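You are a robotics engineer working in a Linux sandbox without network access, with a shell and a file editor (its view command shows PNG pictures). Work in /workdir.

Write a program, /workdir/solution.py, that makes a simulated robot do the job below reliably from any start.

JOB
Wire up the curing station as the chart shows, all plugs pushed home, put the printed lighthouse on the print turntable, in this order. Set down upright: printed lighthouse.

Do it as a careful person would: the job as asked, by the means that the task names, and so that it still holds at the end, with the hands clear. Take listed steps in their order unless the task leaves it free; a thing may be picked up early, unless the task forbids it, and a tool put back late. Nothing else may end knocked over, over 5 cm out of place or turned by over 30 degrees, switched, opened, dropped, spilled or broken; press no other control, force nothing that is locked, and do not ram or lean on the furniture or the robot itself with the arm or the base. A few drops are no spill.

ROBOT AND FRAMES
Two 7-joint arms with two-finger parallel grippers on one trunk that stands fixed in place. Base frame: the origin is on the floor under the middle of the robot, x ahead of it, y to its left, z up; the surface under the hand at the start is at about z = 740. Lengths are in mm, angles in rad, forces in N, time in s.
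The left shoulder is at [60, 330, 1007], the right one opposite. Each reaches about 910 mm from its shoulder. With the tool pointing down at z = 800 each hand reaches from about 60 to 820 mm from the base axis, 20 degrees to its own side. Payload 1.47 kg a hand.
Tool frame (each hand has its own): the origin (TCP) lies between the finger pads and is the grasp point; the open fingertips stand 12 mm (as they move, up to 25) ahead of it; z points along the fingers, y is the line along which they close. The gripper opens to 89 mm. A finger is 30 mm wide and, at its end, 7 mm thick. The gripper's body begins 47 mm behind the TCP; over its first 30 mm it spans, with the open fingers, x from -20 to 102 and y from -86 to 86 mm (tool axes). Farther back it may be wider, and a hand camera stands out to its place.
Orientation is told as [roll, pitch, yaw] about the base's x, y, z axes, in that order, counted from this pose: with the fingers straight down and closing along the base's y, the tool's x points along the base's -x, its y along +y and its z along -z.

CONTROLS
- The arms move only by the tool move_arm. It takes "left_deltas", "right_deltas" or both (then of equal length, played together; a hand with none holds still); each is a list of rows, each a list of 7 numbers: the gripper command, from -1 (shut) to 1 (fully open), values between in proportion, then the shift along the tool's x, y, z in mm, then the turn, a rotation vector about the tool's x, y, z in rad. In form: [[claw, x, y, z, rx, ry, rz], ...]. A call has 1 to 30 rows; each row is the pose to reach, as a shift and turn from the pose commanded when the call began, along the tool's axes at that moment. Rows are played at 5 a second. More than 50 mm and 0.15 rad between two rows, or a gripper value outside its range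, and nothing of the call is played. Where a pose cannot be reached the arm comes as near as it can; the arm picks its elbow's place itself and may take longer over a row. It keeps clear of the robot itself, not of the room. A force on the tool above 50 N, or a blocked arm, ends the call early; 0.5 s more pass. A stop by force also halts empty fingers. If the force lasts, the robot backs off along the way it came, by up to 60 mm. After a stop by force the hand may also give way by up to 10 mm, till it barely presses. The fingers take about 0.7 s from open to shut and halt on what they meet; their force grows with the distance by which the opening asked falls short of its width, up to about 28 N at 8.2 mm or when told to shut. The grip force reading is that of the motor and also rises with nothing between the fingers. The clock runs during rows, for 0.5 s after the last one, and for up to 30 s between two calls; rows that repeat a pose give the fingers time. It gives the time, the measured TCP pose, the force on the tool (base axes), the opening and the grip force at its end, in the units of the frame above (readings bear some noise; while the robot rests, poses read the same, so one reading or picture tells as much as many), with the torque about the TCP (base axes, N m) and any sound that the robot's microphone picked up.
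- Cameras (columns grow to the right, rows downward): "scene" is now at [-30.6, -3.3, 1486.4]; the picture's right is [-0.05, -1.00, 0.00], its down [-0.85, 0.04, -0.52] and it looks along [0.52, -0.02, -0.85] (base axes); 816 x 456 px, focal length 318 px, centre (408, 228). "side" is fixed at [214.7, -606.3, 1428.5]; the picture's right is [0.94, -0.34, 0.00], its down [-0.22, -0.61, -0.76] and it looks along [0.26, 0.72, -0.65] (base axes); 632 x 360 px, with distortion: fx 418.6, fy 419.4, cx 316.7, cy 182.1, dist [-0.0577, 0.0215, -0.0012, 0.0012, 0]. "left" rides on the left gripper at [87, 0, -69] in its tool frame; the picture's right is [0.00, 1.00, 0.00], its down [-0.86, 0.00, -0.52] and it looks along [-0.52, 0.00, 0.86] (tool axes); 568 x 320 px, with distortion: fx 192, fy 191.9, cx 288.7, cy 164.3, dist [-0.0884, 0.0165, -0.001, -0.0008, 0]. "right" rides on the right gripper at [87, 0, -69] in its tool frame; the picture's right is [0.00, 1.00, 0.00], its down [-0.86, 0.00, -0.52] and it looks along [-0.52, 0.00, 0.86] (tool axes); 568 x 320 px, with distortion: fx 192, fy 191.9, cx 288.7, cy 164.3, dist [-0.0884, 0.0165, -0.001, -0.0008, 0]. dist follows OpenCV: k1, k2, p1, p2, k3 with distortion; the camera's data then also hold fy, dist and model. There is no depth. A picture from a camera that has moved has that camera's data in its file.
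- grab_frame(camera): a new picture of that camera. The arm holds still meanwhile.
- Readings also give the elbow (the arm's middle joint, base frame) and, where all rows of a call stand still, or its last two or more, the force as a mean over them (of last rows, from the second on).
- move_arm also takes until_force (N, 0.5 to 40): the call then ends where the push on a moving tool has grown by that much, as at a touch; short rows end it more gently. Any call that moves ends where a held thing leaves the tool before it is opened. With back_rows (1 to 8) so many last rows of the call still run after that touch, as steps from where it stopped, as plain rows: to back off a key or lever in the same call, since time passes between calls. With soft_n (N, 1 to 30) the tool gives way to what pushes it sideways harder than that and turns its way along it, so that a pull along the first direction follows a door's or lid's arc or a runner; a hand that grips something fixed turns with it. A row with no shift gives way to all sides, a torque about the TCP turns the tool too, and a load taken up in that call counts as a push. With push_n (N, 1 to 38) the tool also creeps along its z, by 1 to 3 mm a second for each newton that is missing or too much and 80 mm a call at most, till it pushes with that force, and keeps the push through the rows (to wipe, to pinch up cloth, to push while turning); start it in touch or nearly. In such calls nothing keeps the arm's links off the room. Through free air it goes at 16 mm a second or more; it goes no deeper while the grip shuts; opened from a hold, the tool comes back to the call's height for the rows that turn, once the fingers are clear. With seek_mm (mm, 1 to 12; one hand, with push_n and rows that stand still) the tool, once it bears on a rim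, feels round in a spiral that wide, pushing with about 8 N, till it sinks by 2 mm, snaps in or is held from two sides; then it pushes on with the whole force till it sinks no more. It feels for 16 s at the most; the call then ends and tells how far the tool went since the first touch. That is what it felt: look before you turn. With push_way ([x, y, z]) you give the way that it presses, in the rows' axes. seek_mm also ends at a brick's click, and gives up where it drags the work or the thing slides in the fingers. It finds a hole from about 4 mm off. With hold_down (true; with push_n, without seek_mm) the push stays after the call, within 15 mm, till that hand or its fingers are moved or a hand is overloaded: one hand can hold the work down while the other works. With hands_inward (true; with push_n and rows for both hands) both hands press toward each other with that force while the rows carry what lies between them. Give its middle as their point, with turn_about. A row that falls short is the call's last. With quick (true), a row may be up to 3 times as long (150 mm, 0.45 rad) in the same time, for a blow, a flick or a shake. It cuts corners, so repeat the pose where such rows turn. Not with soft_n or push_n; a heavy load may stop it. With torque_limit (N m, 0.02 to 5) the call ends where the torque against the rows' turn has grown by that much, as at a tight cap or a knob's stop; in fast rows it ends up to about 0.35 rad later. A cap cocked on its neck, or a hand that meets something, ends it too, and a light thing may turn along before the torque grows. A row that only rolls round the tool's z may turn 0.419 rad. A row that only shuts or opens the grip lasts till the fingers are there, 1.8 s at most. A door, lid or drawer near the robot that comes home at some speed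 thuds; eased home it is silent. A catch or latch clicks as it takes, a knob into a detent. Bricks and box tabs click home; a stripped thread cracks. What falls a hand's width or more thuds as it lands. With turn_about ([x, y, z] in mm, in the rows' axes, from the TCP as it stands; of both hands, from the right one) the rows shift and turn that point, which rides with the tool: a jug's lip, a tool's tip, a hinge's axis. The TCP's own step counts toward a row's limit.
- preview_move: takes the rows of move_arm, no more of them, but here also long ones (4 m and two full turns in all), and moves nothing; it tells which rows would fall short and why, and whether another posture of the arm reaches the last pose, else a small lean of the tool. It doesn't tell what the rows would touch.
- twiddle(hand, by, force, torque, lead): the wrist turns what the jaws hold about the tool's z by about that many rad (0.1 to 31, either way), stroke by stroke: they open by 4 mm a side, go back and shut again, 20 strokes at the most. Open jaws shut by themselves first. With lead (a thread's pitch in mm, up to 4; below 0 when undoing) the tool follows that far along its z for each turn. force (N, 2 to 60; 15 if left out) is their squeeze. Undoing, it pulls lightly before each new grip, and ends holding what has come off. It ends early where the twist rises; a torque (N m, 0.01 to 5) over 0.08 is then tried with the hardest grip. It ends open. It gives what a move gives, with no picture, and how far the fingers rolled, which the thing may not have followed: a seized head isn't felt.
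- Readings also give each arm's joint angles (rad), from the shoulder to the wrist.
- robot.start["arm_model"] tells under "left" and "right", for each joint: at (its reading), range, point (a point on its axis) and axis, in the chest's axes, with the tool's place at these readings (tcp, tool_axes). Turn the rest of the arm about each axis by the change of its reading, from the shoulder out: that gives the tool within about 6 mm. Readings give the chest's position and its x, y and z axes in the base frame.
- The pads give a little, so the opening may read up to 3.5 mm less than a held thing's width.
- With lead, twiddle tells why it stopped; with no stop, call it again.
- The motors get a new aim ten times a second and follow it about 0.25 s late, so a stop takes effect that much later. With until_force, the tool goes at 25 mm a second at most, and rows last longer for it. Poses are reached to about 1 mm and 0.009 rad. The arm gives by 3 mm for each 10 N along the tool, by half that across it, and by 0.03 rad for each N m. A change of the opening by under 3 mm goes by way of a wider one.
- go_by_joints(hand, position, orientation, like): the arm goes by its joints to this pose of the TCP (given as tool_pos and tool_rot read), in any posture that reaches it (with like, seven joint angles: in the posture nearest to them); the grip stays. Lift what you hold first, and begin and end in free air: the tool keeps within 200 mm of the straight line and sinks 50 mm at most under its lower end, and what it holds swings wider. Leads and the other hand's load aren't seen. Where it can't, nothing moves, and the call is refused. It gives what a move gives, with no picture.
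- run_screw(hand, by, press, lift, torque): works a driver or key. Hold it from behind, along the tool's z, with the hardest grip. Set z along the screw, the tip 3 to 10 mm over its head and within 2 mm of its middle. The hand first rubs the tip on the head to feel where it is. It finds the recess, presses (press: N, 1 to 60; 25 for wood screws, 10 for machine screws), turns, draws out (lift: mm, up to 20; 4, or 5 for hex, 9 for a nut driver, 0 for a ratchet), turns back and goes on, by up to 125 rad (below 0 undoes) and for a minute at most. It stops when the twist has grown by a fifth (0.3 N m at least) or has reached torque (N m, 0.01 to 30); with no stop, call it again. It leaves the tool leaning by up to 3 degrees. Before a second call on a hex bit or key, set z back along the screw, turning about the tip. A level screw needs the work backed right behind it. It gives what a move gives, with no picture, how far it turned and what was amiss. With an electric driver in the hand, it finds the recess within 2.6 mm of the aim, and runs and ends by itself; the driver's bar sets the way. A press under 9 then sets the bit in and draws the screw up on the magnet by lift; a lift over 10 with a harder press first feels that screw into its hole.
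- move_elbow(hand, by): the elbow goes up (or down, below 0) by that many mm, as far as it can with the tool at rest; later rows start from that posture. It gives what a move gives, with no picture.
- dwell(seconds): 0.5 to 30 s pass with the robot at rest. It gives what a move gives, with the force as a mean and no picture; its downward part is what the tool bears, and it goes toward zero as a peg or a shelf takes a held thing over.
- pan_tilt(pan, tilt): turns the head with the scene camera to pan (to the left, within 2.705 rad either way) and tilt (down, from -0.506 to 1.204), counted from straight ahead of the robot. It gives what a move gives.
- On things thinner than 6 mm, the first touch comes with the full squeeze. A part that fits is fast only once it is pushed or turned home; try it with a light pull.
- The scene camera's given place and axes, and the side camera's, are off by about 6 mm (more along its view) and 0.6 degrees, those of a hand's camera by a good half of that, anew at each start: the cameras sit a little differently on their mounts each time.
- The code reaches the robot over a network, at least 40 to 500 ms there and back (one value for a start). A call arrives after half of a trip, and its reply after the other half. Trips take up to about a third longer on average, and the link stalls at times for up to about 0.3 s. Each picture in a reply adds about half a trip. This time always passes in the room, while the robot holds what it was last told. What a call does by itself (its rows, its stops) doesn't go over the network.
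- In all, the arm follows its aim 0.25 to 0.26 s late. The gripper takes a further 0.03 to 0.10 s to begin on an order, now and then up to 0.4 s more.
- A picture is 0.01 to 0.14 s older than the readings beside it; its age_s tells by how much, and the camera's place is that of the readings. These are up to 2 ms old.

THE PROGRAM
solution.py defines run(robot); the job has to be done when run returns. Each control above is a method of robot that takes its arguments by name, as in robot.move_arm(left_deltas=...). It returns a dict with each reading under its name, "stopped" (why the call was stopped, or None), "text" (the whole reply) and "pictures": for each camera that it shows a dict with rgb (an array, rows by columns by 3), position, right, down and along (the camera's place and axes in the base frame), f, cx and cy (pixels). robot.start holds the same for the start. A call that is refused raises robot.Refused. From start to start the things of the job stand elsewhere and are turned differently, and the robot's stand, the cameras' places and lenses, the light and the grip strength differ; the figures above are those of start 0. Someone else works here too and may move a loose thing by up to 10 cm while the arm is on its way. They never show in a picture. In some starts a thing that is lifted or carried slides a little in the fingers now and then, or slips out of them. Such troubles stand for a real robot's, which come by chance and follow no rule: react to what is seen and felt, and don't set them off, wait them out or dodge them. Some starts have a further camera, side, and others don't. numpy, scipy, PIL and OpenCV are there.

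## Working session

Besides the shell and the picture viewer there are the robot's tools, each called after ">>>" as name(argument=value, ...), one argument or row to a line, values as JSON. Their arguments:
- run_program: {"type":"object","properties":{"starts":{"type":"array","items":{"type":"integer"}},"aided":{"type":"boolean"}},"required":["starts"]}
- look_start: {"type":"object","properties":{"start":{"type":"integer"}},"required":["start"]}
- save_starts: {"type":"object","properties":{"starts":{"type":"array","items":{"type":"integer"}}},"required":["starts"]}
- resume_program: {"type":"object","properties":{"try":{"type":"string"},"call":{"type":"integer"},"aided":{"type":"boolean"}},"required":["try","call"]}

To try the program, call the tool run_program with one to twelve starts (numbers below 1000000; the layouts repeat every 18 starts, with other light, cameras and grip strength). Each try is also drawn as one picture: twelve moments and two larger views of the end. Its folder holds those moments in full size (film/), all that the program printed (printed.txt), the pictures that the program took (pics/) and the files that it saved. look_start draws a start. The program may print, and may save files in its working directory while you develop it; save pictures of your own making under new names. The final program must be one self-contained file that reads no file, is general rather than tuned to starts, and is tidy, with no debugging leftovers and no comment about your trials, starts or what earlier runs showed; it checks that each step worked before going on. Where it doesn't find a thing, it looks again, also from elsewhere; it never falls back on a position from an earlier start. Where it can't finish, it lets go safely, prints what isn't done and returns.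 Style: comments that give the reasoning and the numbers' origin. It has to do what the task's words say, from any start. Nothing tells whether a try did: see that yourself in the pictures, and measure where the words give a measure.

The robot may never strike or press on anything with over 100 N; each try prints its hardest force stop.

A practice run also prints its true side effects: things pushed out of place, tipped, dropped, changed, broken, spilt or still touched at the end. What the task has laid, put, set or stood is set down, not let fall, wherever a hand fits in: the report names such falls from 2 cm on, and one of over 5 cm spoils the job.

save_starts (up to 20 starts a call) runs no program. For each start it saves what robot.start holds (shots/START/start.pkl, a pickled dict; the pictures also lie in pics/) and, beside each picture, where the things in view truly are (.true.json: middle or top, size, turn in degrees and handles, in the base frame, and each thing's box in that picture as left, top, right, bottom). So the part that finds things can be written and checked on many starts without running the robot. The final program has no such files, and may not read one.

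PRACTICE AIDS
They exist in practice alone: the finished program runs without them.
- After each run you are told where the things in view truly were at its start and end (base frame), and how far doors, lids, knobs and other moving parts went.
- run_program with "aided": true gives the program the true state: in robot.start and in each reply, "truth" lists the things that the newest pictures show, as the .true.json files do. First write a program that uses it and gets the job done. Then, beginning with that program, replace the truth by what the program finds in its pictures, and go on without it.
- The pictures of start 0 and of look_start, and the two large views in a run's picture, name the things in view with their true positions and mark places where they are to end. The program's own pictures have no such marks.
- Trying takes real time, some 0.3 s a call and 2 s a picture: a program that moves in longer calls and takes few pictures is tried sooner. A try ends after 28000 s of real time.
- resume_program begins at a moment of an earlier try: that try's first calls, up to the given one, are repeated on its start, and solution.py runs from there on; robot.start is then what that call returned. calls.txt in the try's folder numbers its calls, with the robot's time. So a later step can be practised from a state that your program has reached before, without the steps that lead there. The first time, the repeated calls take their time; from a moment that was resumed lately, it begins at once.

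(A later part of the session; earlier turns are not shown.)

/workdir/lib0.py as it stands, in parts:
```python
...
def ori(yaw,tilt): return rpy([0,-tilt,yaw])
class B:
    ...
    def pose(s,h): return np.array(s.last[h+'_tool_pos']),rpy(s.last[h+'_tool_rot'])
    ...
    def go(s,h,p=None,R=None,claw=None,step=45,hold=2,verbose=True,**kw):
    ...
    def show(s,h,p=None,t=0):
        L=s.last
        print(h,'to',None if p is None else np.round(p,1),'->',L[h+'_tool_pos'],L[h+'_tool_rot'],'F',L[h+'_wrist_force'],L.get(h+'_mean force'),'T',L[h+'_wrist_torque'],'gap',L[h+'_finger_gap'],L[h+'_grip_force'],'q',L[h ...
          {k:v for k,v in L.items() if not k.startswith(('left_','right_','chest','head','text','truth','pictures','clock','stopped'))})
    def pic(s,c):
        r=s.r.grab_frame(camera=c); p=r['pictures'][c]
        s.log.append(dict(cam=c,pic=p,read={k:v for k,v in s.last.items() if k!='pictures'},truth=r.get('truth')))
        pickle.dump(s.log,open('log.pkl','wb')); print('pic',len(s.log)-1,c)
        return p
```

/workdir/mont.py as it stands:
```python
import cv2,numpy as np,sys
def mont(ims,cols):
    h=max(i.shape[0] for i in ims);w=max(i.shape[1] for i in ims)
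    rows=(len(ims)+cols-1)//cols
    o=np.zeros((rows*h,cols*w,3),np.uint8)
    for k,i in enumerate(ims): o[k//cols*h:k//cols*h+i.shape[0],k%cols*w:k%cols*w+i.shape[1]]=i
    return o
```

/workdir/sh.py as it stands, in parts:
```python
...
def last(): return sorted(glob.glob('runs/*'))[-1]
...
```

View /workdir/v/s.png

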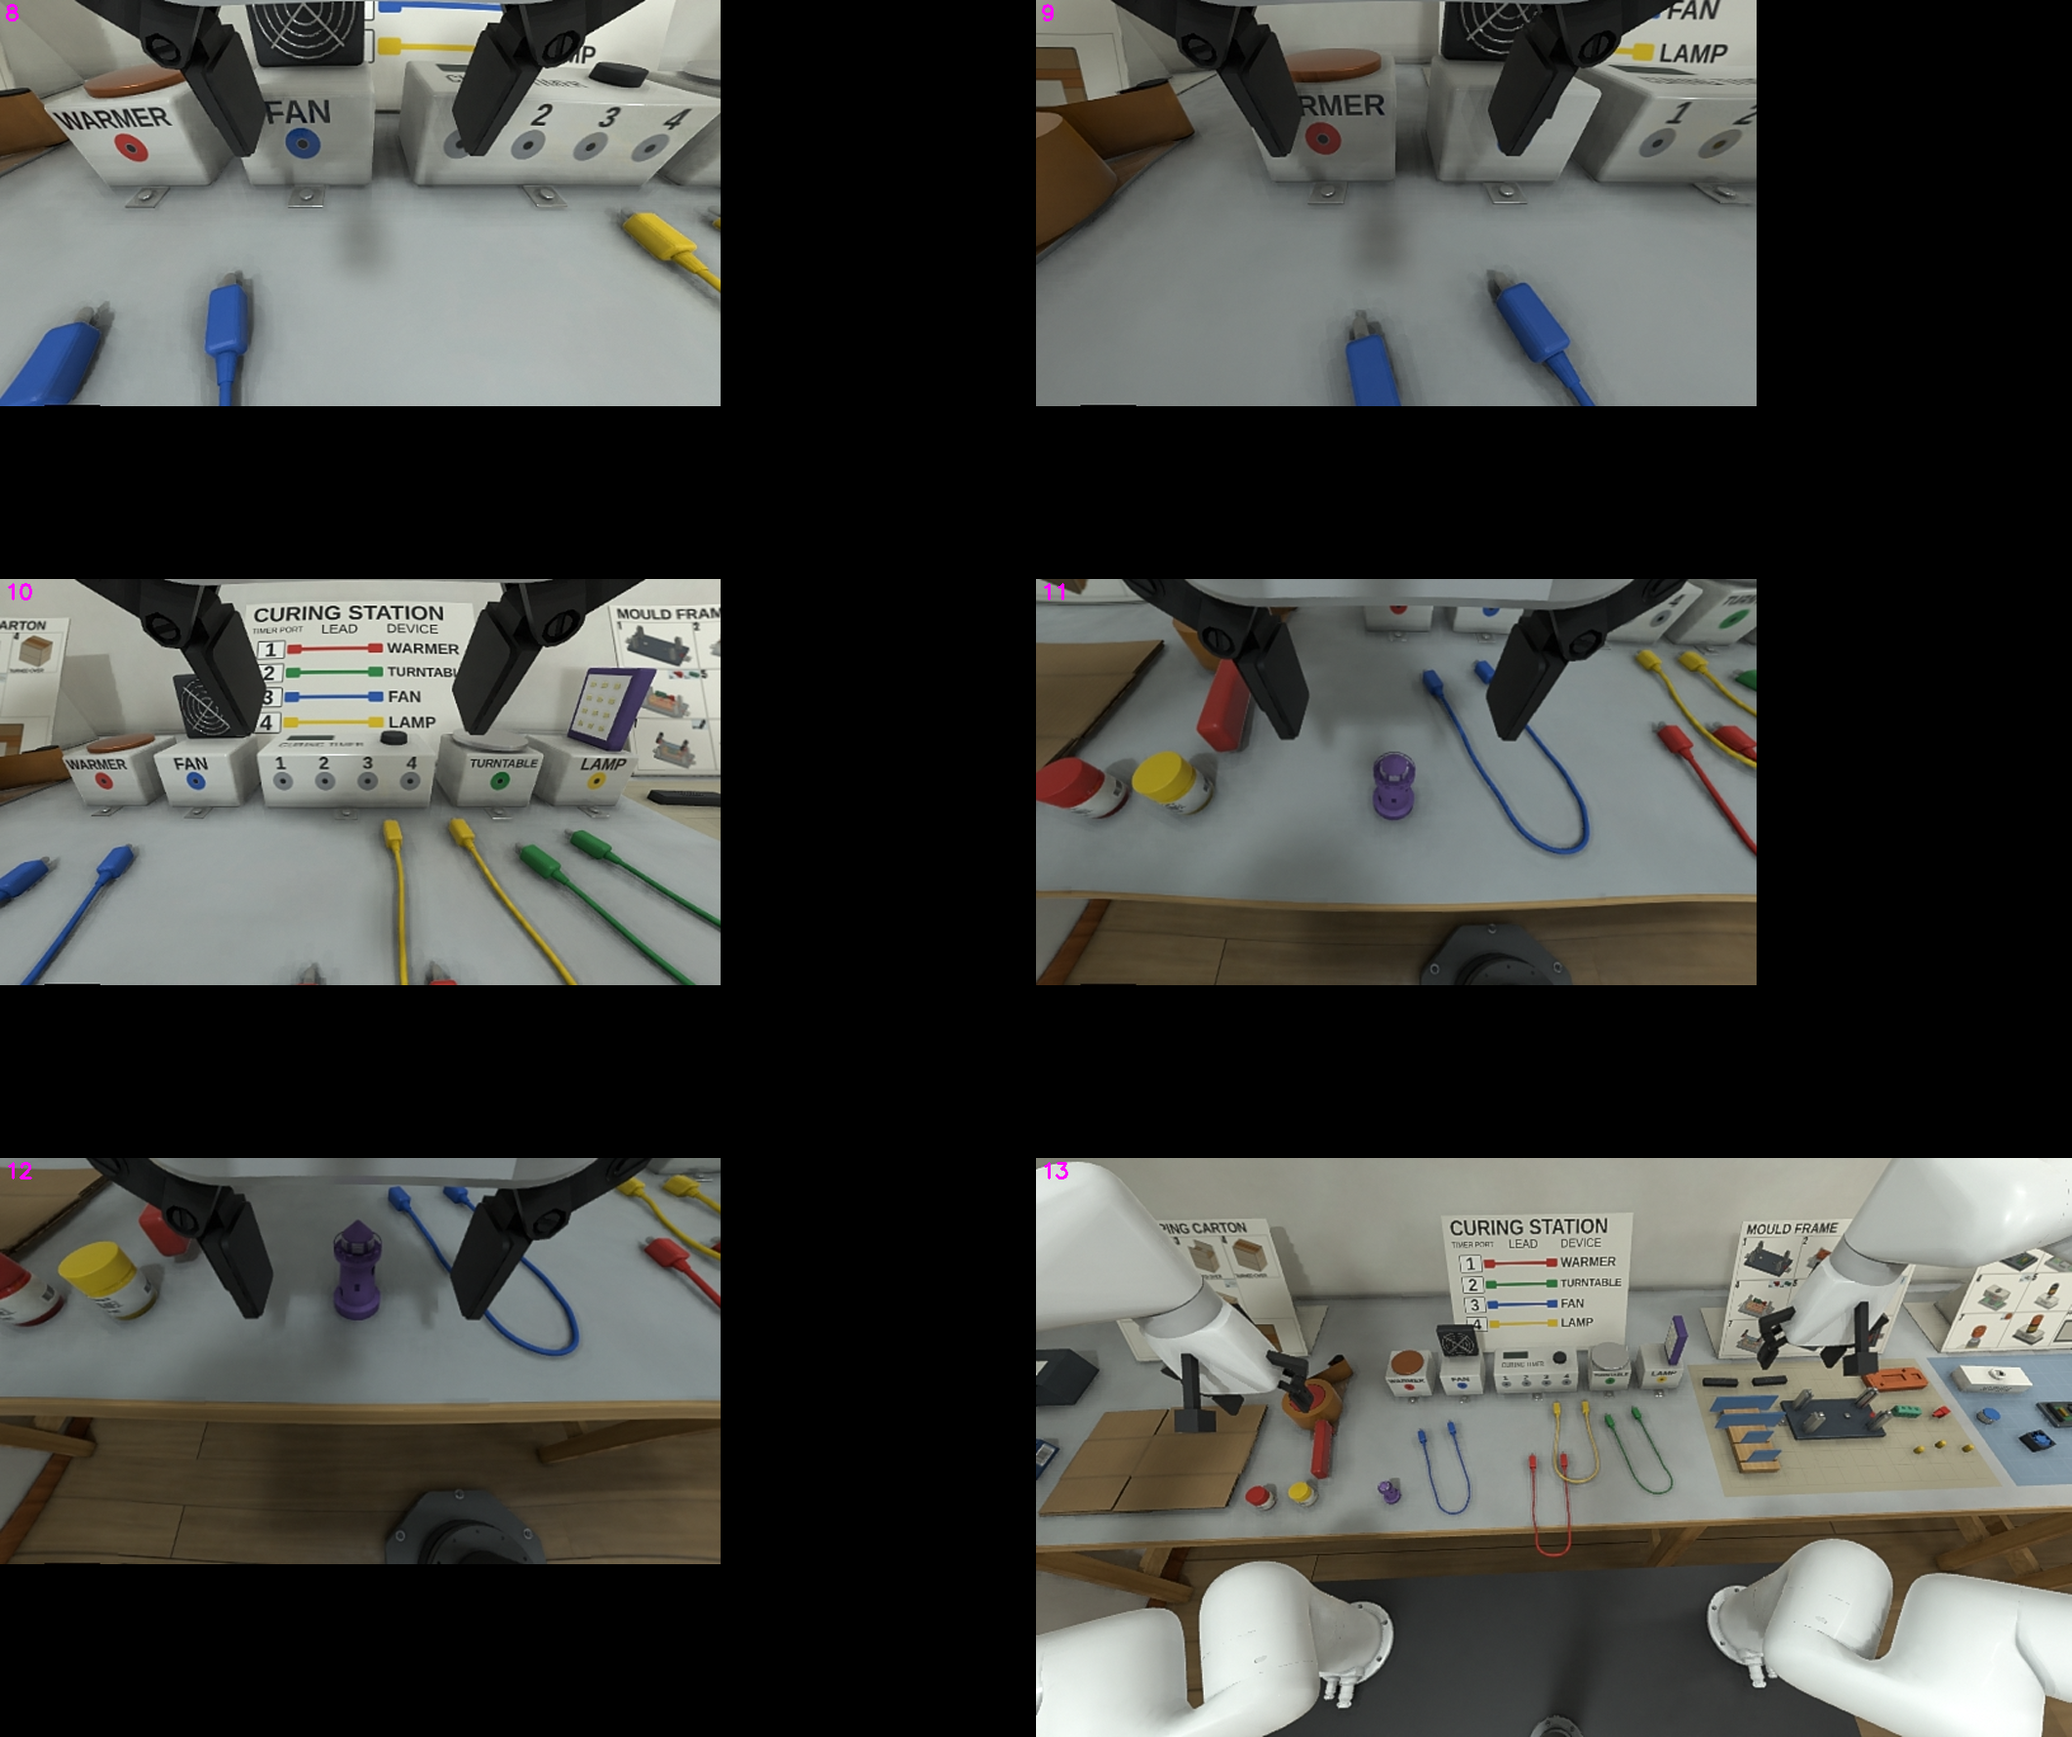

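```bash
cd /workdir; cat > geo.py <<'E'
import numpy as np,cv2,pickle,glob
from scipy.spatial.transform import Rotation as Rot
from scipy.optimize import least_squares
R0=np.diag([-1.,1.,-1.])
def rpy(r): return Rot.from_euler('xyz',r).as_matrix()@R0
class Cam:
    def __init__(s,p,corr=np.zeros(6)):
        s.rgb=p['rgb']; R=np.array([p['right'],p['down'],p['along']],float).T
        u,_,v=np.linalg.svd(R); R=u@v
        s.pos=np.array(p['position'],float)+R@corr[:3]; s.R=R@Rot.from_rotvec(corr[3:6]).as_matrix()
        s.K=np.array([[p['f'],0,p['cx']],[0,p.get('fy',p['f']),p['cy']],[0,0,1.]]); s.d=np.array(p.get('dist',[0]*5),float)
    def proj(s,P):
        P=np.asarray(P,float); c=(P-s.pos)@s.R; x=c[...,0]/c[...,2]; y=c[...,1]/c[...,2]; r=x*x+y*y
        k1,k2,p1,p2,k3=s.d; g=1+k1*r+k2*r*r+k3*r**3
        xd=x*g+2*p1*x*y+p2*(r+2*x*x); yd=y*g+p1*(r+2*y*y)+2*p2*x*y
        return np.stack([xd*s.K[0,0]+s.K[0,2],yd*s.K[1,1]+s.K[1,2]],-1)
    def ray(s,uv):
        n=cv2.undistortPointsIter(np.array(uv,float).reshape(-1,1,2),s.K,s.d,None,None,(3,50,1e-9)).reshape(-1,2)
        d=np.c_[n,np.ones(len(n))]@s.R.T; return d/np.linalg.norm(d,axis=1)[:,None]
    def on(s,uv,ax,val):
        d=s.ray(uv); return s.pos+d*((val-s.pos[ax])/d[:,ax])[:,None]
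    def warp(s,P):
        uv=s.proj(P).astype(np.float32); return cv2.remap(s.rgb,uv[...,0],uv[...,1],cv2.INTER_CUBIC)
def load(n): return pickle.load(open(glob.glob(f'runs/{n:03d}_*')[0]+'/log.pkl','rb'))
E
python3 -c "
from geo import *
from mont import mont
L=load(3)
for e in L[:13]:
    h=e['cam']; c=Cam(e['pic']); p=np.array(e['read'][h+'_tool_pos']); R=rpy(e['read'][h+'_tool_rot'])
    print(np.round(R.T@(c.pos-p),1), np.round(Rot.from_matrix(R.T@c.R).as_rotvec(),4), e['pic']['age_s'],e['pic']['position'])
ims=[]
Y,Z=np.meshgrid(np.arange(330,-330,-.4),np.arange(830,735,-.4))
for i in [0,4,5,7,8,10]:
    c=Cam(L[i]['pic']); ims.append(c.warp(np.stack([Y*0+590,Y,Z],-1))[:,:,::-1])
cv2.imwrite('v/s.png',mont(ims,1))
"
```

```text
[ 85.9  -0.3 -69.2] [-0.4251 -0.4255  1.5293] 0.037 [413.5 -60.9 968.2]
[ 86.3  -0.4 -68.8] [-0.426  -0.4256  1.5294] 0.017 [431.5 -61.1 869.2]
[ 85.9  -0.3 -68.5] [-0.4256 -0.4263  1.5301] 0.026 [442.2 -30.2 859.7]
[ 85.8  -0.3 -69. ] [-0.4246 -0.4259  1.5285] 0.015 [442.9 -30.3 833.9]
[ 86.4   0.  -68.6] [-0.4239 -0.4268  1.5305] 0.046 [ 4.519e+02 -6.000e-01  8.525e+02]
[ 86.5  -0.4 -68.8] [-0.4257 -0.4258  1.5297] 0.028 [ 436.7 -155.2  852.8]
[ 86.3  -0.5 -68.9] [-0.4253 -0.4261  1.5302] 0.031 [ 438.2 -262.5  851.9]
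[ 86.1  -0.5 -68.6] [-0.4257 -0.4258  1.5301] 0.035 [438.8   1.8 851.1]
[ 86.3  -0.6 -68.4] [-0.426  -0.4257  1.5288] 0.026 [439.7 149.6 853.5]
[ 86.7  -0.8 -68.1] [-0.425  -0.4259  1.5287] 0.046 [441.2 260.8 849.3]
[ 86.4  -0.2 -68.3] [-0.4251 -0.4275  1.529 ] 0.027 [339.5   2.6 888.7]
[ 86.5   0.6 -69. ] [-0.4254 -0.4259  1.5288] 0.043 [239.4 311.3 913.5]
[ 86.9   0.1 -68.5] [-0.4261 -0.425   1.5286] 0.023 [202.  310.1 864.3]
```

View /workdir/v/s.png

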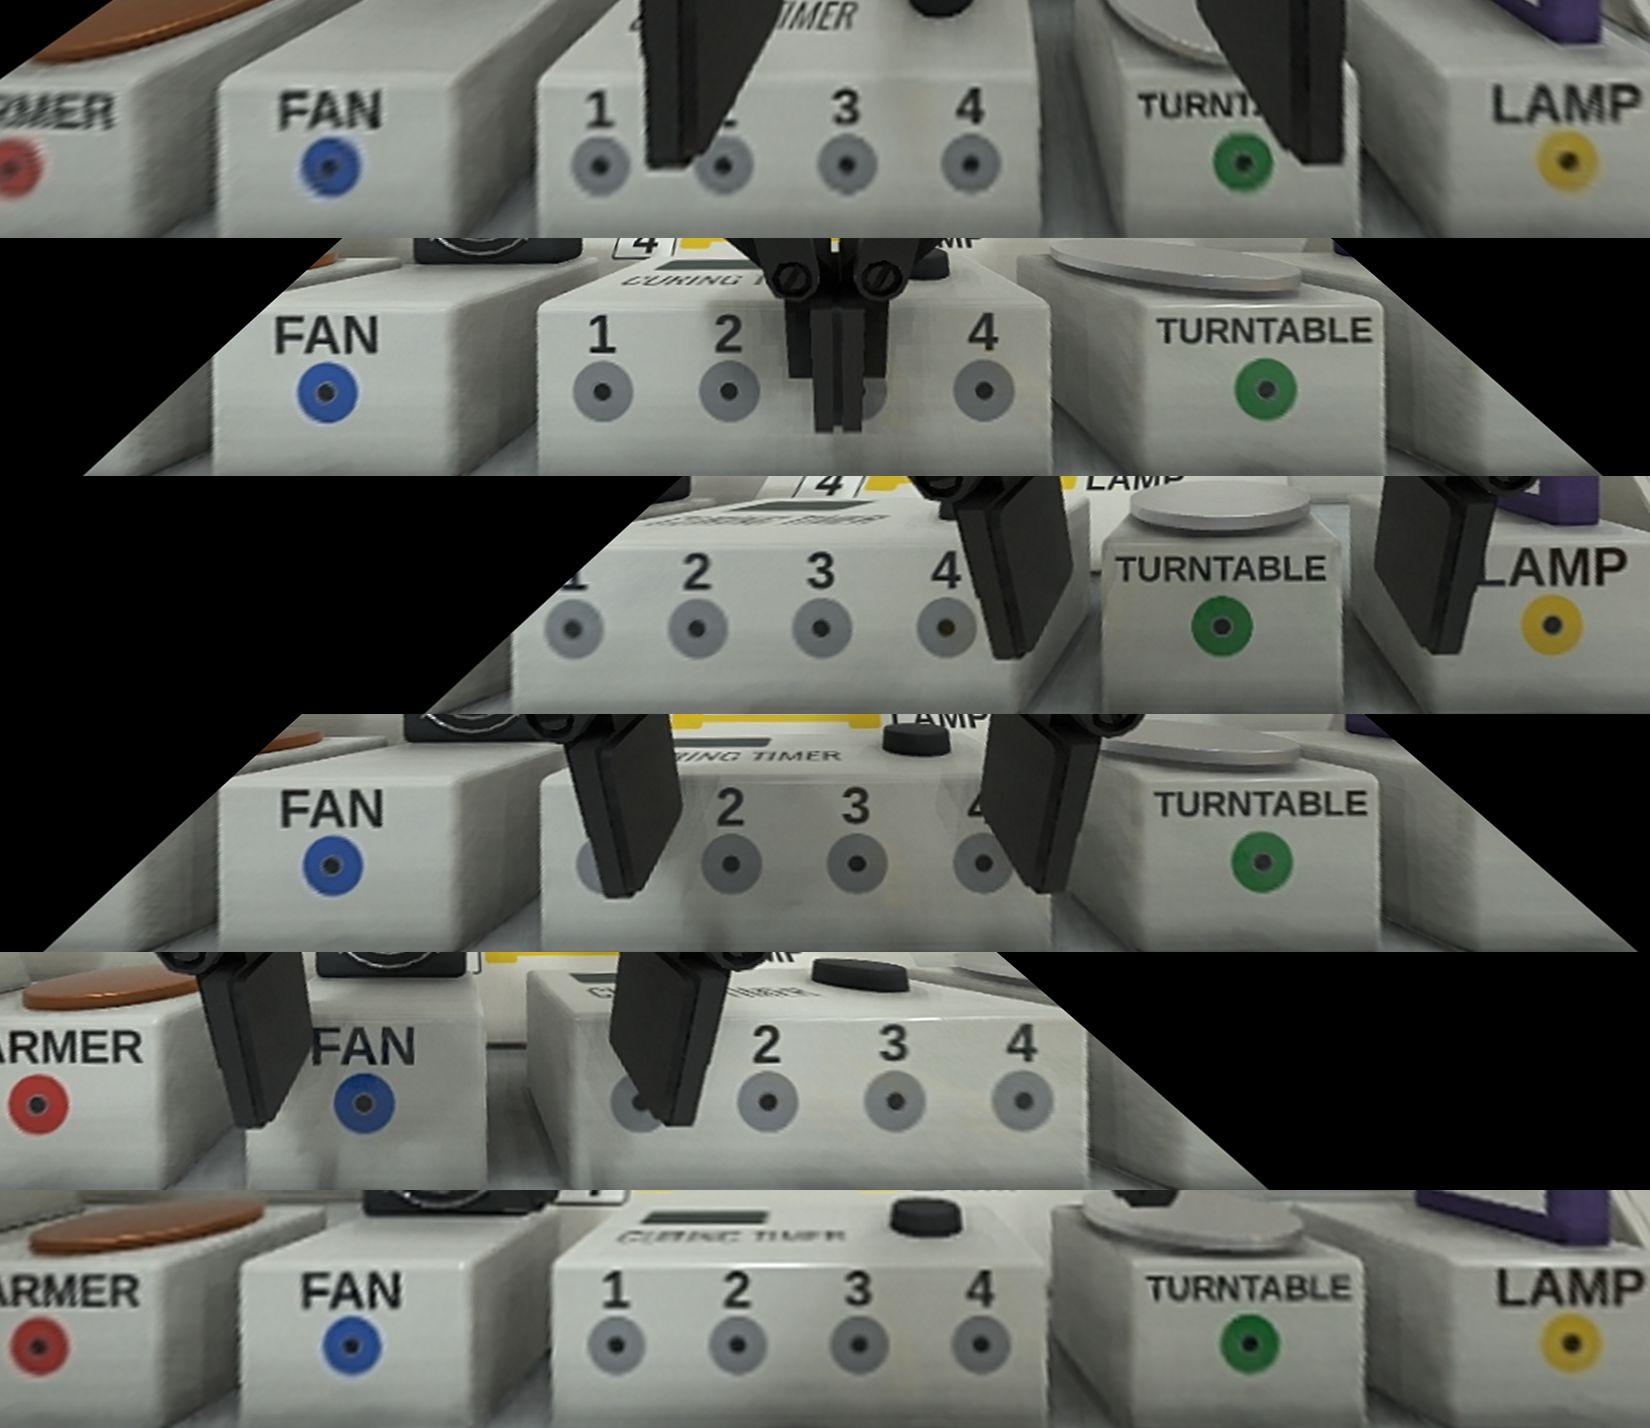

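```bash
cd /workdir; cat > ba0.py <<'E'
from geo import *
import scipy.ndimage as ndi
for s in range(6):
    st=pickle.load(open(f'shots/{s}/start.pkl','rb'))
    for h in ('left','right'):
        c=Cam(st['pictures'][h]); p=np.array(st[h+'_tool_pos']); R=rpy(st[h+'_tool_rot'])
        m=st['arm_model'][h]
        print(s,h,np.round(R.T@(c.pos-p),1), np.round(Rot.from_matrix(R.T@c.R).as_rotvec(),4), st['pictures'][h]['f'],st['pictures'][h]['cx'],st['pictures'][h]['dist'],np.round(np.array(m['tcp'])+[0,0,1007]-p,1))
L=load(3)
def tmpl(r,res):
    y,x=np.mgrid[-r:r+1,-r:r+1]*res; d=np.hypot(x,y)
    return (0.5*np.clip((d-3.4)/1+.5,0,1)+0.5*np.clip((d-11)/1+.5,0,1)).astype(np.float32)
obs=[]
res=.4
ys=np.array([275,170,67,22,-22,-67,-155+0,-275.])
Y,Z=np.meshgrid(np.arange(360,-360,-res),np.arange(830,735,-res))
for i in range(11):
    c=Cam(L[i]['pic']); im=c.warp(np.stack([Y*0+578,Y,Z],-1)).astype(np.float32)
    g=im.min(2)
    T=tmpl(36,res); m=cv2.matchTemplate(g,T,cv2.TM_CCOEFF_NORMED)
    pk=(m==ndi.maximum_filter(m,41))&(m>.8)
    out=[]
    for r,q in zip(*np.nonzero(pk)):
        if r<1 or q<1 or r>=m.shape[0]-1 or q>=m.shape[1]-1: continue
        dr=.5*(m[r-1,q]-m[r+1,q])/(m[r-1,q]-2*m[r,q]+m[r+1,q]); dq=.5*(m[r,q-1]-m[r,q+1])/(m[r,q-1]-2*m[r,q]+m[r,q+1])
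        y=360-res*(q+dq+36); z=830-res*(r+dr+36); out.append((round(y,1),round(z,1),round(float(m[r,q]),2)))
        if abs(z-775)<10: obs.append((i,y,c.proj([578,y,z])))
    print(i,sorted(out))
pickle.dump(obs,open('obs.pkl','wb'))
E
python3 ba0.py
```

```text
0 left [ 86.8   0.2 -68.9] [-0.426  -0.4249  1.5289] 192.0 288.7 [-0.0884  0.0165 -0.001  -0.0008  0.    ] [-0.2 -0.1  0.1]
0 right [ 86.1  -0.7 -68.6] [-0.4261 -0.4258  1.5294] 192.0 288.7 [-0.0884  0.0165 -0.001  -0.0008  0.    ] [-0.1 -0.1 -0.1]
1 left [ 87.   -0.2 -68.9] [-0.4259 -0.4244  1.5267] 192.0 288.7 [-0.0884  0.0165 -0.001  -0.0008  0.    ] [ 0.2 -0.2  0.1]
1 right [ 86.6   0.5 -69.1] [-0.4244 -0.424   1.5268] 192.0 288.7 [-0.0884  0.0165 -0.001  -0.0008  0.    ] [ 0.  -0.1  0. ]
2 left [ 86.4  -0.2 -68.9] [-0.4248 -0.4257  1.5278] 192.0 288.7 [-0.0884  0.0165 -0.001  -0.0008  0.    ] [ 0.2 -0.3  0. ]
2 right [ 86.8  -0.3 -68.8] [-0.4244 -0.4262  1.5292] 192.0 288.7 [-0.0884  0.0165 -0.001  -0.0008  0.    ] [ 0.1 -0.1 -0.1]
3 left [ 87.1   0.2 -68.7] [-0.4274 -0.4255  1.5285] 192.0 288.7 [-0.0884  0.0165 -0.001  -0.0008  0.    ] [ 0.1 -0.1  0. ]
3 right [ 86.2   0.5 -68.8] [-0.4276 -0.4257  1.5279] 192.0 288.7 [-0.0884  0.0165 -0.001  -0.0008  0.    ] [ 0.  -0.2  0. ]
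4 left [ 86.7   0.4 -68.8] [-0.4266 -0.4252  1.5282] 192.0 288.7 [-0.0884  0.0165 -0.001  -0.0008  0.    ] [0. 0. 0.]
4 right [ 86.4  -0.2 -68.8] [-0.4273 -0.4252  1.5285] 192.0 288.7 [-0.0884  0.0165 -0.001  -0.0008  0.    ] [-0.1 -0.2  0. ]
5 left [ 87.1   0.  -68.5] [-0.4248 -0.4253  1.5282] 192.0 288.7 [-0.0884  0.0165 -0.001  -0.0008  0.    ] [ 0.2 -0.1  0. ]
5 right [ 86.4   0.6 -68.8] [-0.4248 -0.4252  1.5279] 192.0 288.7 [-0.0884  0.0165 -0.001  -0.0008  0.    ] [-0.1 -0.1  0. ]
0 [(np.float64(-280.9), np.float64(779.3), 0.95), (np.float64(-159.6), np.float64(778.7), 0.87), (np.float64(-58.4), np.float64(778.4), 0.97), (np.float64(-12.4), np.float64(778.1), 0.97), (np.float64(79.7), np.float64(777.4), 0.96), (np.float64(180.2), np.float64(777.2), 0.93), (np.float64(299.3), np.float64(776.7), 0.93)]
1 [(np.float64(-280.1), np.float64(779.9), 0.93), (np.float64(-57.4), np.float64(778.4), 0.97), (np.float64(-11.4), np.float64(778.0), 0.95), (np.float64(80.7), np.float64(777.4), 0.97)]
2 [(np.float64(-158.4), np.float64(779.7), 0.94), (np.float64(80.8), np.float64(777.9), 0.97)]
3 [(np.float64(-158.5), np.float64(779.2), 0.86)]
4 [(np.float64(-160.9), np.float64(776.8), 0.92), (np.float64(-58.0), np.float64(776.4), 0.98), (np.float64(34.8), np.float64(775.9), 0.87), (np.float64(81.2), np.float64(775.6), 0.97), (np.float64(181.8), np.float64(775.5), 0.93)]
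5 [(np.float64(-280.0), np.float64(776.9), 0.93), (np.float64(-158.3), np.float64(776.5), 0.92), (np.float64(-10.9), np.float64(775.7), 0.96), (np.float64(34.9), np.float64(775.4), 0.97)]
6 [(np.float64(-278.5), np.float64(776.4), 0.93), (np.float64(-157.9), np.float64(776.0), 0.94), (np.float64(-57.1), np.float64(775.4), 0.96)]
7 [(np.float64(-160.6), np.float64(777.2), 0.92), (np.float64(-11.5), np.float64(776.6), 0.97), (np.float64(34.8), np.float64(776.2), 0.96), (np.float64(181.5), np.float64(775.8), 0.93)]
8 [(np.float64(-60.8), np.float64(777.1), 0.97), (np.float64(-13.8), np.float64(777.0), 0.97), (np.float64(33.1), np.float64(776.6), 0.97), (np.float64(181.7), np.float64(776.2), 0.91), (np.float64(301.7), np.float64(775.8), 0.93)]
9 [(np.float64(31.0), np.float64(776.8), 0.87), (np.float64(77.5), np.float64(777.1), 0.96), (np.float64(301.9), np.float64(776.2), 0.89)]
10 [(np.float64(-284.0), np.float64(774.5), 0.95), (np.float64(-161.6), np.float64(774.4), 0.94), (np.float64(-59.2), np.float64(773.9), 0.96), (np.float64(-12.9), np.float64(773.9), 0.94), (np.float64(33.4), np.float64(773.6), 0.93), (np.float64(79.7), np.float64(773.5), 0.96), (np.float64(180.5), np.float64(773.5), 0.93), (np.float64(299.4), np.float64(773.3), 0.94)]
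```

```bash
cd /workdir; cat > ba1.py <<'E'
from geo import *
np.set_printoptions(suppress=True,precision=2,linewidth=150)
L=load(3); obs=pickle.load(open('obs.pkl','rb'))
ys=np.array([300,180,80,34,-12,-58,-160,-280.])
O=[(i,int(np.argmin(abs(ys-y))),uv) for i,y,uv in obs]
def f(x,extra):
    P=x[:24].reshape(8,3); r=[]
    cams={}
    for i in range(11):
        c=Cam(L[i]['pic'],x[24:30]); 
        if extra: c.K[0,0]*=1+x[30]; c.K[1,1]*=1+x[30]; c.K[0,2]+=x[31]; c.K[1,2]+=x[32]; c.d=c.d+[x[33],0,0,0,0]
        cams[i]=c
    for i,k,uv in O: r.append(cams[i].proj(P[k])-uv)
    return np.r_[np.ravel(r),x[24:27]/30,x[27:30]/.06,x[30:]*[1,.01,.01,1]]
for extra in (0,1):
    x0=np.r_[np.c_[ys*0+578,ys,ys*0+776].ravel(),np.zeros(10)]
    s=least_squares(f,x0,args=(extra,),x_scale='jac',loss='soft_l1',f_scale=.3)
    print(s.x[:24].reshape(8,3),s.x[24:27],np.degrees(s.x[27:30]),s.x[30:]*[100,1,1,100]); r=s.fun[:2*len(O)].reshape(-1,2); print(r.std())
    for i in range(11): print(i,r[[k for k,o in enumerate(O) if o[0]==i]].T.round(1).tolist())
E
python3 ba1.py
```

```text
[[ 583.91  308.18  774.63]
 [ 583.62  187.93  774.75]
 [ 583.12   86.87  774.78]
 [ 583.53   41.02  774.53]
 [ 583.35   -5.09  774.8 ]
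 [ 583.37  -51.06  774.72]
 [ 583.4  -151.92  774.8 ]
 [ 582.95 -271.86  775.03]] [5.34 2.4  6.41] [-0.13  0.45  0.12] [0. 0. 0. 0.]
0.15167592519189022
0 [[0.2, 0.1, 0.1, 0.1, -0.0, 0.1, -0.2], [-0.1, -0.0, -0.2, -0.1, -0.0, -0.1, 0.0]]
1 [[0.1, -0.0, 0.1, 0.0], [0.1, 0.1, 0.2, 0.1]]
2 [[-0.0, -0.2], [-0.2, -0.1]]
3 [[-0.4], [0.7]]
4 [[0.1, -0.1, 0.0, -0.0, -0.0], [0.2, 0.0, 0.0, 0.2, 0.2]]
5 [[-0.2, -0.1, -0.1, -0.2], [-0.0, -0.2, 0.0, -0.1]]
6 [[0.0, -0.0, -0.0], [0.0, -0.1, -0.0]]
7 [[0.2, -0.1, -0.0, -0.0], [-0.2, -0.3, -0.3, -0.2]]
8 [[0.0, 0.2, -0.0, -0.0, 0.0], [0.0, -0.0, -0.0, -0.0, -0.0]]
9 [[-0.0, -0.2, -0.0], [-0.1, 0.4, 0.0]]
10 [[0.3, -0.0, 0.2, 0.2, 0.2, 0.2, 0.3, 0.2], [-0.1, 0.0, 0.1, 0.0, 0.1, 0.1, 0.1, 0.0]]
[[ 584.05  307.38  774.81]
 [ 583.75  187.16  774.94]
 [ 583.21   86.05  775.01]
 [ 583.58   40.19  774.79]
 [ 583.45   -5.86  775.04]
 [ 583.48  -51.86  774.96]
 [ 583.49 -152.69  775.06]
 [ 583.14 -272.65  775.24]] [4.11 2.63 6.06] [-0.13  0.41  0.12] [ 0.16 -0.65 -0.01  0.  ]
0.12780455017983222
0 [[-0.1, -0.1, -0.0, -0.0, -0.0, 0.0, -0.1], [-0.1, -0.0, -0.2, -0.1, 0.0, -0.1, 0.1]]
1 [[0.3, -0.0, 0.1, 0.1], [0.0, 0.0, 0.2, 0.1]]
2 [[-0.0, -0.1], [-0.2, -0.1]]
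3 [[-0.2], [0.6]]
4 [[0.1, -0.1, 0.1, 0.0, 0.0], [0.2, 0.0, 0.0, 0.2, 0.1]]
5 [[-0.1, -0.0, -0.0, -0.1], [-0.0, -0.2, 0.0, -0.0]]
6 [[0.1, 0.0, 0.1], [0.1, -0.0, 0.0]]
7 [[0.2, -0.1, -0.0, -0.0], [-0.2, -0.3, -0.3, -0.2]]
8 [[0.1, 0.1, 0.0, -0.0, -0.0], [-0.0, -0.0, -0.0, -0.0, -0.0]]
9 [[0.0, -0.1, -0.0], [-0.1, 0.4, -0.0]]
10 [[0.1, -0.2, 0.0, -0.1, 0.1, -0.0, 0.1, 0.2], [-0.1, 0.0, 0.1, 0.0, 0.1, 0.1, 0.1, 0.0]]
```

```bash
cd /workdir; cat > t.py <<'E'
from geo import *
from mont import mont
L=load(3)
corr=np.r_[2.3,2.4,6.4,np.radians([-.13,.45,.12])]
def view(i,c0,yaw,z,vert=False):
    c=Cam(L[i]['pic'],corr); a=np.array([np.cos(yaw),np.sin(yaw),0]); n=np.array([-a[1],a[0],0])
    U,V=np.meshgrid(np.arange(-50,35,.1),np.arange(20,-20,-.1))
    P=np.array([c0[0],c0[1],z])+U[...,None]*a+V[...,None]*(np.array([0,0,1.]) if vert else n)
    im=c.warp(P)[:,:,::-1].copy()
    for u in range(-50,35,10): cv2.line(im,(int((u+50)*10),0),(int((u+50)*10),25 if u else 60),(0,0,0),1)
    for v in (-7,0,7): cv2.line(im,(0,200-v*10),(30,200-v*10),(0,0,0),1); cv2.line(im,(820,200-v*10),(850,200-v*10),(0,0,0),1)
    return im
r=np.radians
ims=[view(0,(391,28),r(1),747),view(9,(465,269),r(18),747),view(8,(485,206),r(18),747),view(5,(490,-147),r(16),747),view(8,(529,-29),r(1),747,True),view(6,(529,-29),r(1),747,True),view(10,(485,206),r(18),747,True),view(4,(490,-147),r(16),747,True)]
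cv2.imwrite('v/s.png',mont(ims,2))
E
python3 t.py
```

```text
(no output)
```

View /workdir/v/s.png

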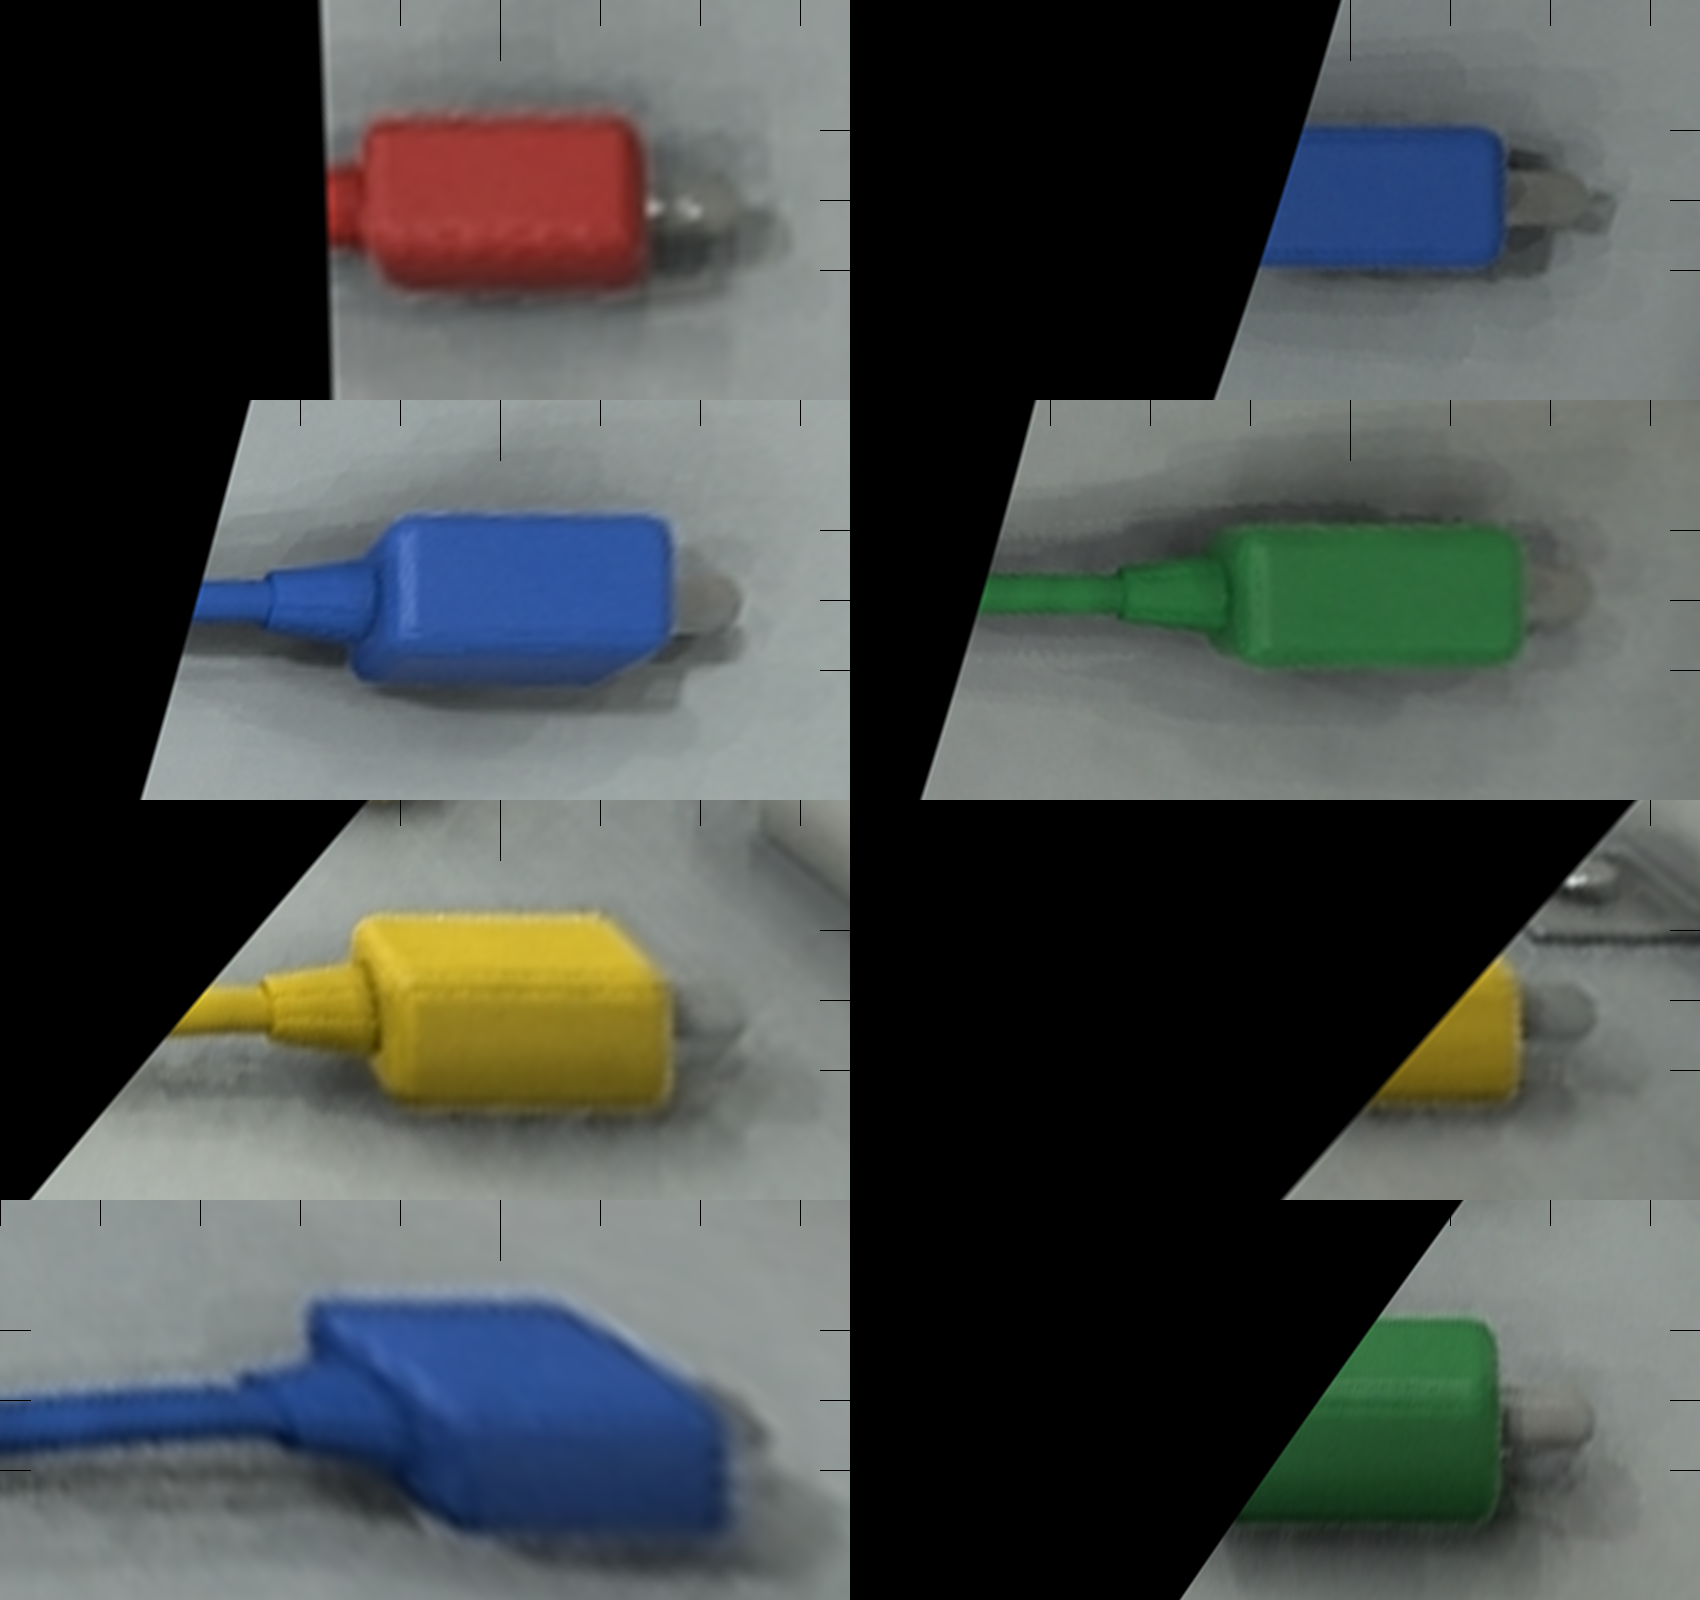

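```bash
cd /workdir; cat >> lib0.py <<'E'
    def fine(s,h,p,R=None,n=3):
        if R is None: R=s.cmd[h][1]
        p=np.array(p,float)
        for k in range(n):
            q,Q=s.pose(h); e=p-q
            if np.linalg.norm(e)<.4: break
            s.go(h,s.cmd[h][0]+e,R@Q.T@s.cmd[h][1],hold=2)
E
sed -i "s/,'q',L\[h+'_joint angles'\]//; s/'text','truth'/'text','truth','left joints','right joints'/" lib0.py
cat lib0.py > solution.py; cat >> solution.py <<'E'
def run(robot):
    b=B(robot); h='right'; T=.08
    b.go('left',[330,380,1050])
    g=np.array([529-7,-29.2,767.3])
    b.go(h,g+[0,0,40],ori(0.017,T),claw=-.3)
    for k in range(3):
        b.last=robot.dwell(seconds=1); b.show(h)
    b.go(h,g+[0,0,5],step=15); b.fine(h,g+[0,0,5]); b.fine(h,g); b.pic(h)
    b.go(h,claw=-1,hold=4); b.pic(h)
    b.go(h,g+[0,0,28],step=10); b.pic(h)
    s=np.array([583-24-7-5,-54,775+20.3])
    b.go(h,s,ori(0,T),step=10); b.fine(h,s); b.pic(h); b.pic('side')
    for k in range(11):
        b.go(h,b.cmd[h][0]+[2,0,0],hold=2)
        if k in (2,5,8): b.pic(h)
    b.pic(h); print(b.last['text'])
    for k in range(3):
        b.go(h,b.cmd[h][0]+[-2,0,0],hold=2)
    b.go(h,claw=-.4,hold=3); b.pic(h)
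    b.go(h,b.cmd[h][0]+[-10,0,50]); b.pic(h); b.pic('side')
    b.go(h,[380,-380,1050],ori(0,0)); b.pic('scene')
E
```

```text
(no output)
```

>>> run_program(
  starts=[0],
  aided=true,
)

```text
start 0: the program ran to its end; ended at 56 s after 46 calls; force stops 0; side effects: none; picture: runs/004_start0/film.png
truly, at the start (base frame, mm): red lead middle [275.0, -8.0, 742.0]; red plug middle [391.0, 28.0, 747.0], turned -89.0 degrees; red plug middle [392.0, -38.0, 747.0], turned -89.0 degrees; green lead middle [388.0, -211.0, 743.0]; green plug middle [490.0, -147.0, 747.0], turned -74.0 degrees; green plug middle [509.0, -210.0, 747.0], turned -74.0 degrees; blue lead middle [364.0, 202.0, 743.0]; blue plug middle [465.0, 269.0, 747.0], turned -72.0 degrees; blue plug middle [485.0, 206.0, 747.0], turned -72.0 degrees; yellow lead middle [415.0, -64.0, 745.0]; yellow plug middle [529.0, -29.0, 747.0], turned -89.0 degrees; yellow plug middle [531.0, -95.0, 747.0], turned -89.0 degrees; printed lighthouse middle [326.0, 312.0, 770.0], turned -150.0 degrees; print turntable top [625.0, -155.0, 816.0], turned -90.0 degrees; enamel pot middle [328.0, 480.0, 761.0], turned -90.0 degrees; long mould wall middle [461.0, -445.0, 773.0], turned -90.0 degrees
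truly, at the end (base frame, mm): red lead middle [275.0, -8.0, 742.0]; red plug middle [391.0, 28.0, 747.0], turned -89.0 degrees; red plug middle [392.0, -38.0, 747.0], turned -89.0 degrees; green lead middle [388.0, -211.0, 743.0]; green plug middle [490.0, -147.0, 747.0], turned -74.0 degrees; green plug middle [509.0, -210.0, 747.0], turned -74.0 degrees; blue lead middle [364.0, 202.0, 743.0]; blue plug middle [465.0, 269.0, 747.0], turned -72.0 degrees; blue plug middle [485.0, 206.0, 747.0], turned -72.0 degrees; yellow lead middle [437.0, -64.0, 753.0]; yellow plug middle [569.0, -54.0, 776.0], turned -90.0 degrees; yellow plug middle [531.0, -95.0, 747.0], turned -88.0 degrees; printed lighthouse middle [326.0, 312.0, 770.0], turned -150.0 degrees; print turntable top [625.0, -155.0, 816.0], turned -90.0 degrees; short mould wall middle [369.0, -445.0, 773.0], turned -90.0 degrees; short mould wall middle [415.0, -445.0, 773.0], turned -90.0 degrees
1, 6.0] [-10.85, -4.78, 5.6] T [-0.08, 0.06, -0.11] gap 14.1 27.5 stop None clk 40.4 {'heard': 'snap'}
pic 7 right
right to [567.1 -53.  795.3] -> [562.2, -53.5, 795.8] [-0.003, -0.07, -0.003] F [-13.5, -5.3, 6.4] [-13.75, -5.67, 6.94] T [-0.12, 0.13, -0.12] gap 14.1 28.2 stop None clk 42.1 {}
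right to [569.1 -53.  795.3] -> [562.4, -53.5, 795.9] [-0.005, -0.067, -0.002] F [-18.0, -5.6, 7.9] [-17.79, -6.47, 8.83] T [-0.11, 0.21, -0.11] gap 14.1 27.7 stop None clk 43.5 {}
pic 8 right
clock: 43.5
left_tool_pos: [330.8, 379.5, 1048.5]
left_tool_rot: [0.0, -0.002, 0.0]
left_wrist_force: [0.7, -0.1, 0.6]
left_mean force: [-0.05, -0.27, -0.07]
left_wrist_torque: [-0.02, 0.02, -0.01]
left_finger_gap: 88.6
left_grip_force: 0.1
left_joint angles: [1.148, -1.182, -0.714, 2.342, -0.675, 1.81, -2.496]
left_elbow: [-15.4, 577.4, 1156.2]
right_tool_pos: [562.4, -53.5, 795.9]
right_tool_rot: [-0.005, -0.067, -0.002]
right_wrist_force: [-18.0, -5.6, 7.9]
right_mean force: [-17.79, -6.47, 8.83]
right_wrist_torque: [-0.11, 0.21, -0.11]
right_finger_gap: 14.1
right_grip_force: 27.7
right_joint angles: [0.585, 0.529, -0.079, 1.857, 0.003, 0.703, -2.623]
right_elbow: [223.8, -231.5, 1234.7]
right joints allow a turn about the tool's z of: [6.283, -1.047]
chest position: [-0.5, -0.3, 1006.9]
chest axes: [[1.0, 0.0, 0.0006], [0.0, 1.0, 0.0001], [-0.0006, -0.0001, 1.0]]
head pan, tilt: [-0.045, 1.019]
right to [567.1 -53.  795.3] -> [562.3, -53.5, 795.8] [-0.005, -0.068, -0.002] F [-13.9, -6.1, 6.9] [-13.4, -5.74, 6.55] T [-0.11, 0.22, -0.12] gap 14.1 27.6 stop None clk 45.1 {}
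right to [565.1 -53.  795.3] -> [562.3, -53.6, 795.8] [-0.002, -0.071, -0.002] F [-11.0, -4.0, 5.8] [-11.01, -3.98, 5.77] T [-0.11, 0.18, -0.08] gap 14.1 28.1 stop None clk 46.5 {}
right to [563.1 -53.  795.3] -> [562.1, -53.7, 795.6] [0.0, -0.077, -0.002] F [-4.5, -2.8, 3.1] [-4.8, -2.28, 2.63] T [-0.1, 0.09, -0.06] gap 14.1 28.0 stop None clk 47.8 {}
right to [563.1 -53.  795.3] -> [562.1, -53.7, 795.7] [0.0, -0.075, -0.002] F [0.1, 0.2, 0.0] [-0.27, 0.03, 0.12] T [0.0, -0.03, 0.0] gap 26.7 0.0 stop None clk 49.9 {}
pic 9 right
right to [553.1 -53.  845.3] -> [551.1, -52.8, 844.7] [-0.002, -0.082, -0.002] F [-0.2, 0.5, 0.4] [0.08, -0.2, 0.32] T [0.02, -0.01, -0.02] gap 26.7 0.1 stop None clk 51.8 {}
pic 10 right
pic 11 side
right to [ 380 -380 1050] -> [381.2, -382.1, 1050.2] [-0.002, -0.002, 0.0] F [0.1, 0.2, -0.4] [-0.84, -0.47, 0.14] T [0.0, 0.02, 0.01] gap 26.7 0.1 stop None clk 55.6 {}
pic 12 scene
```

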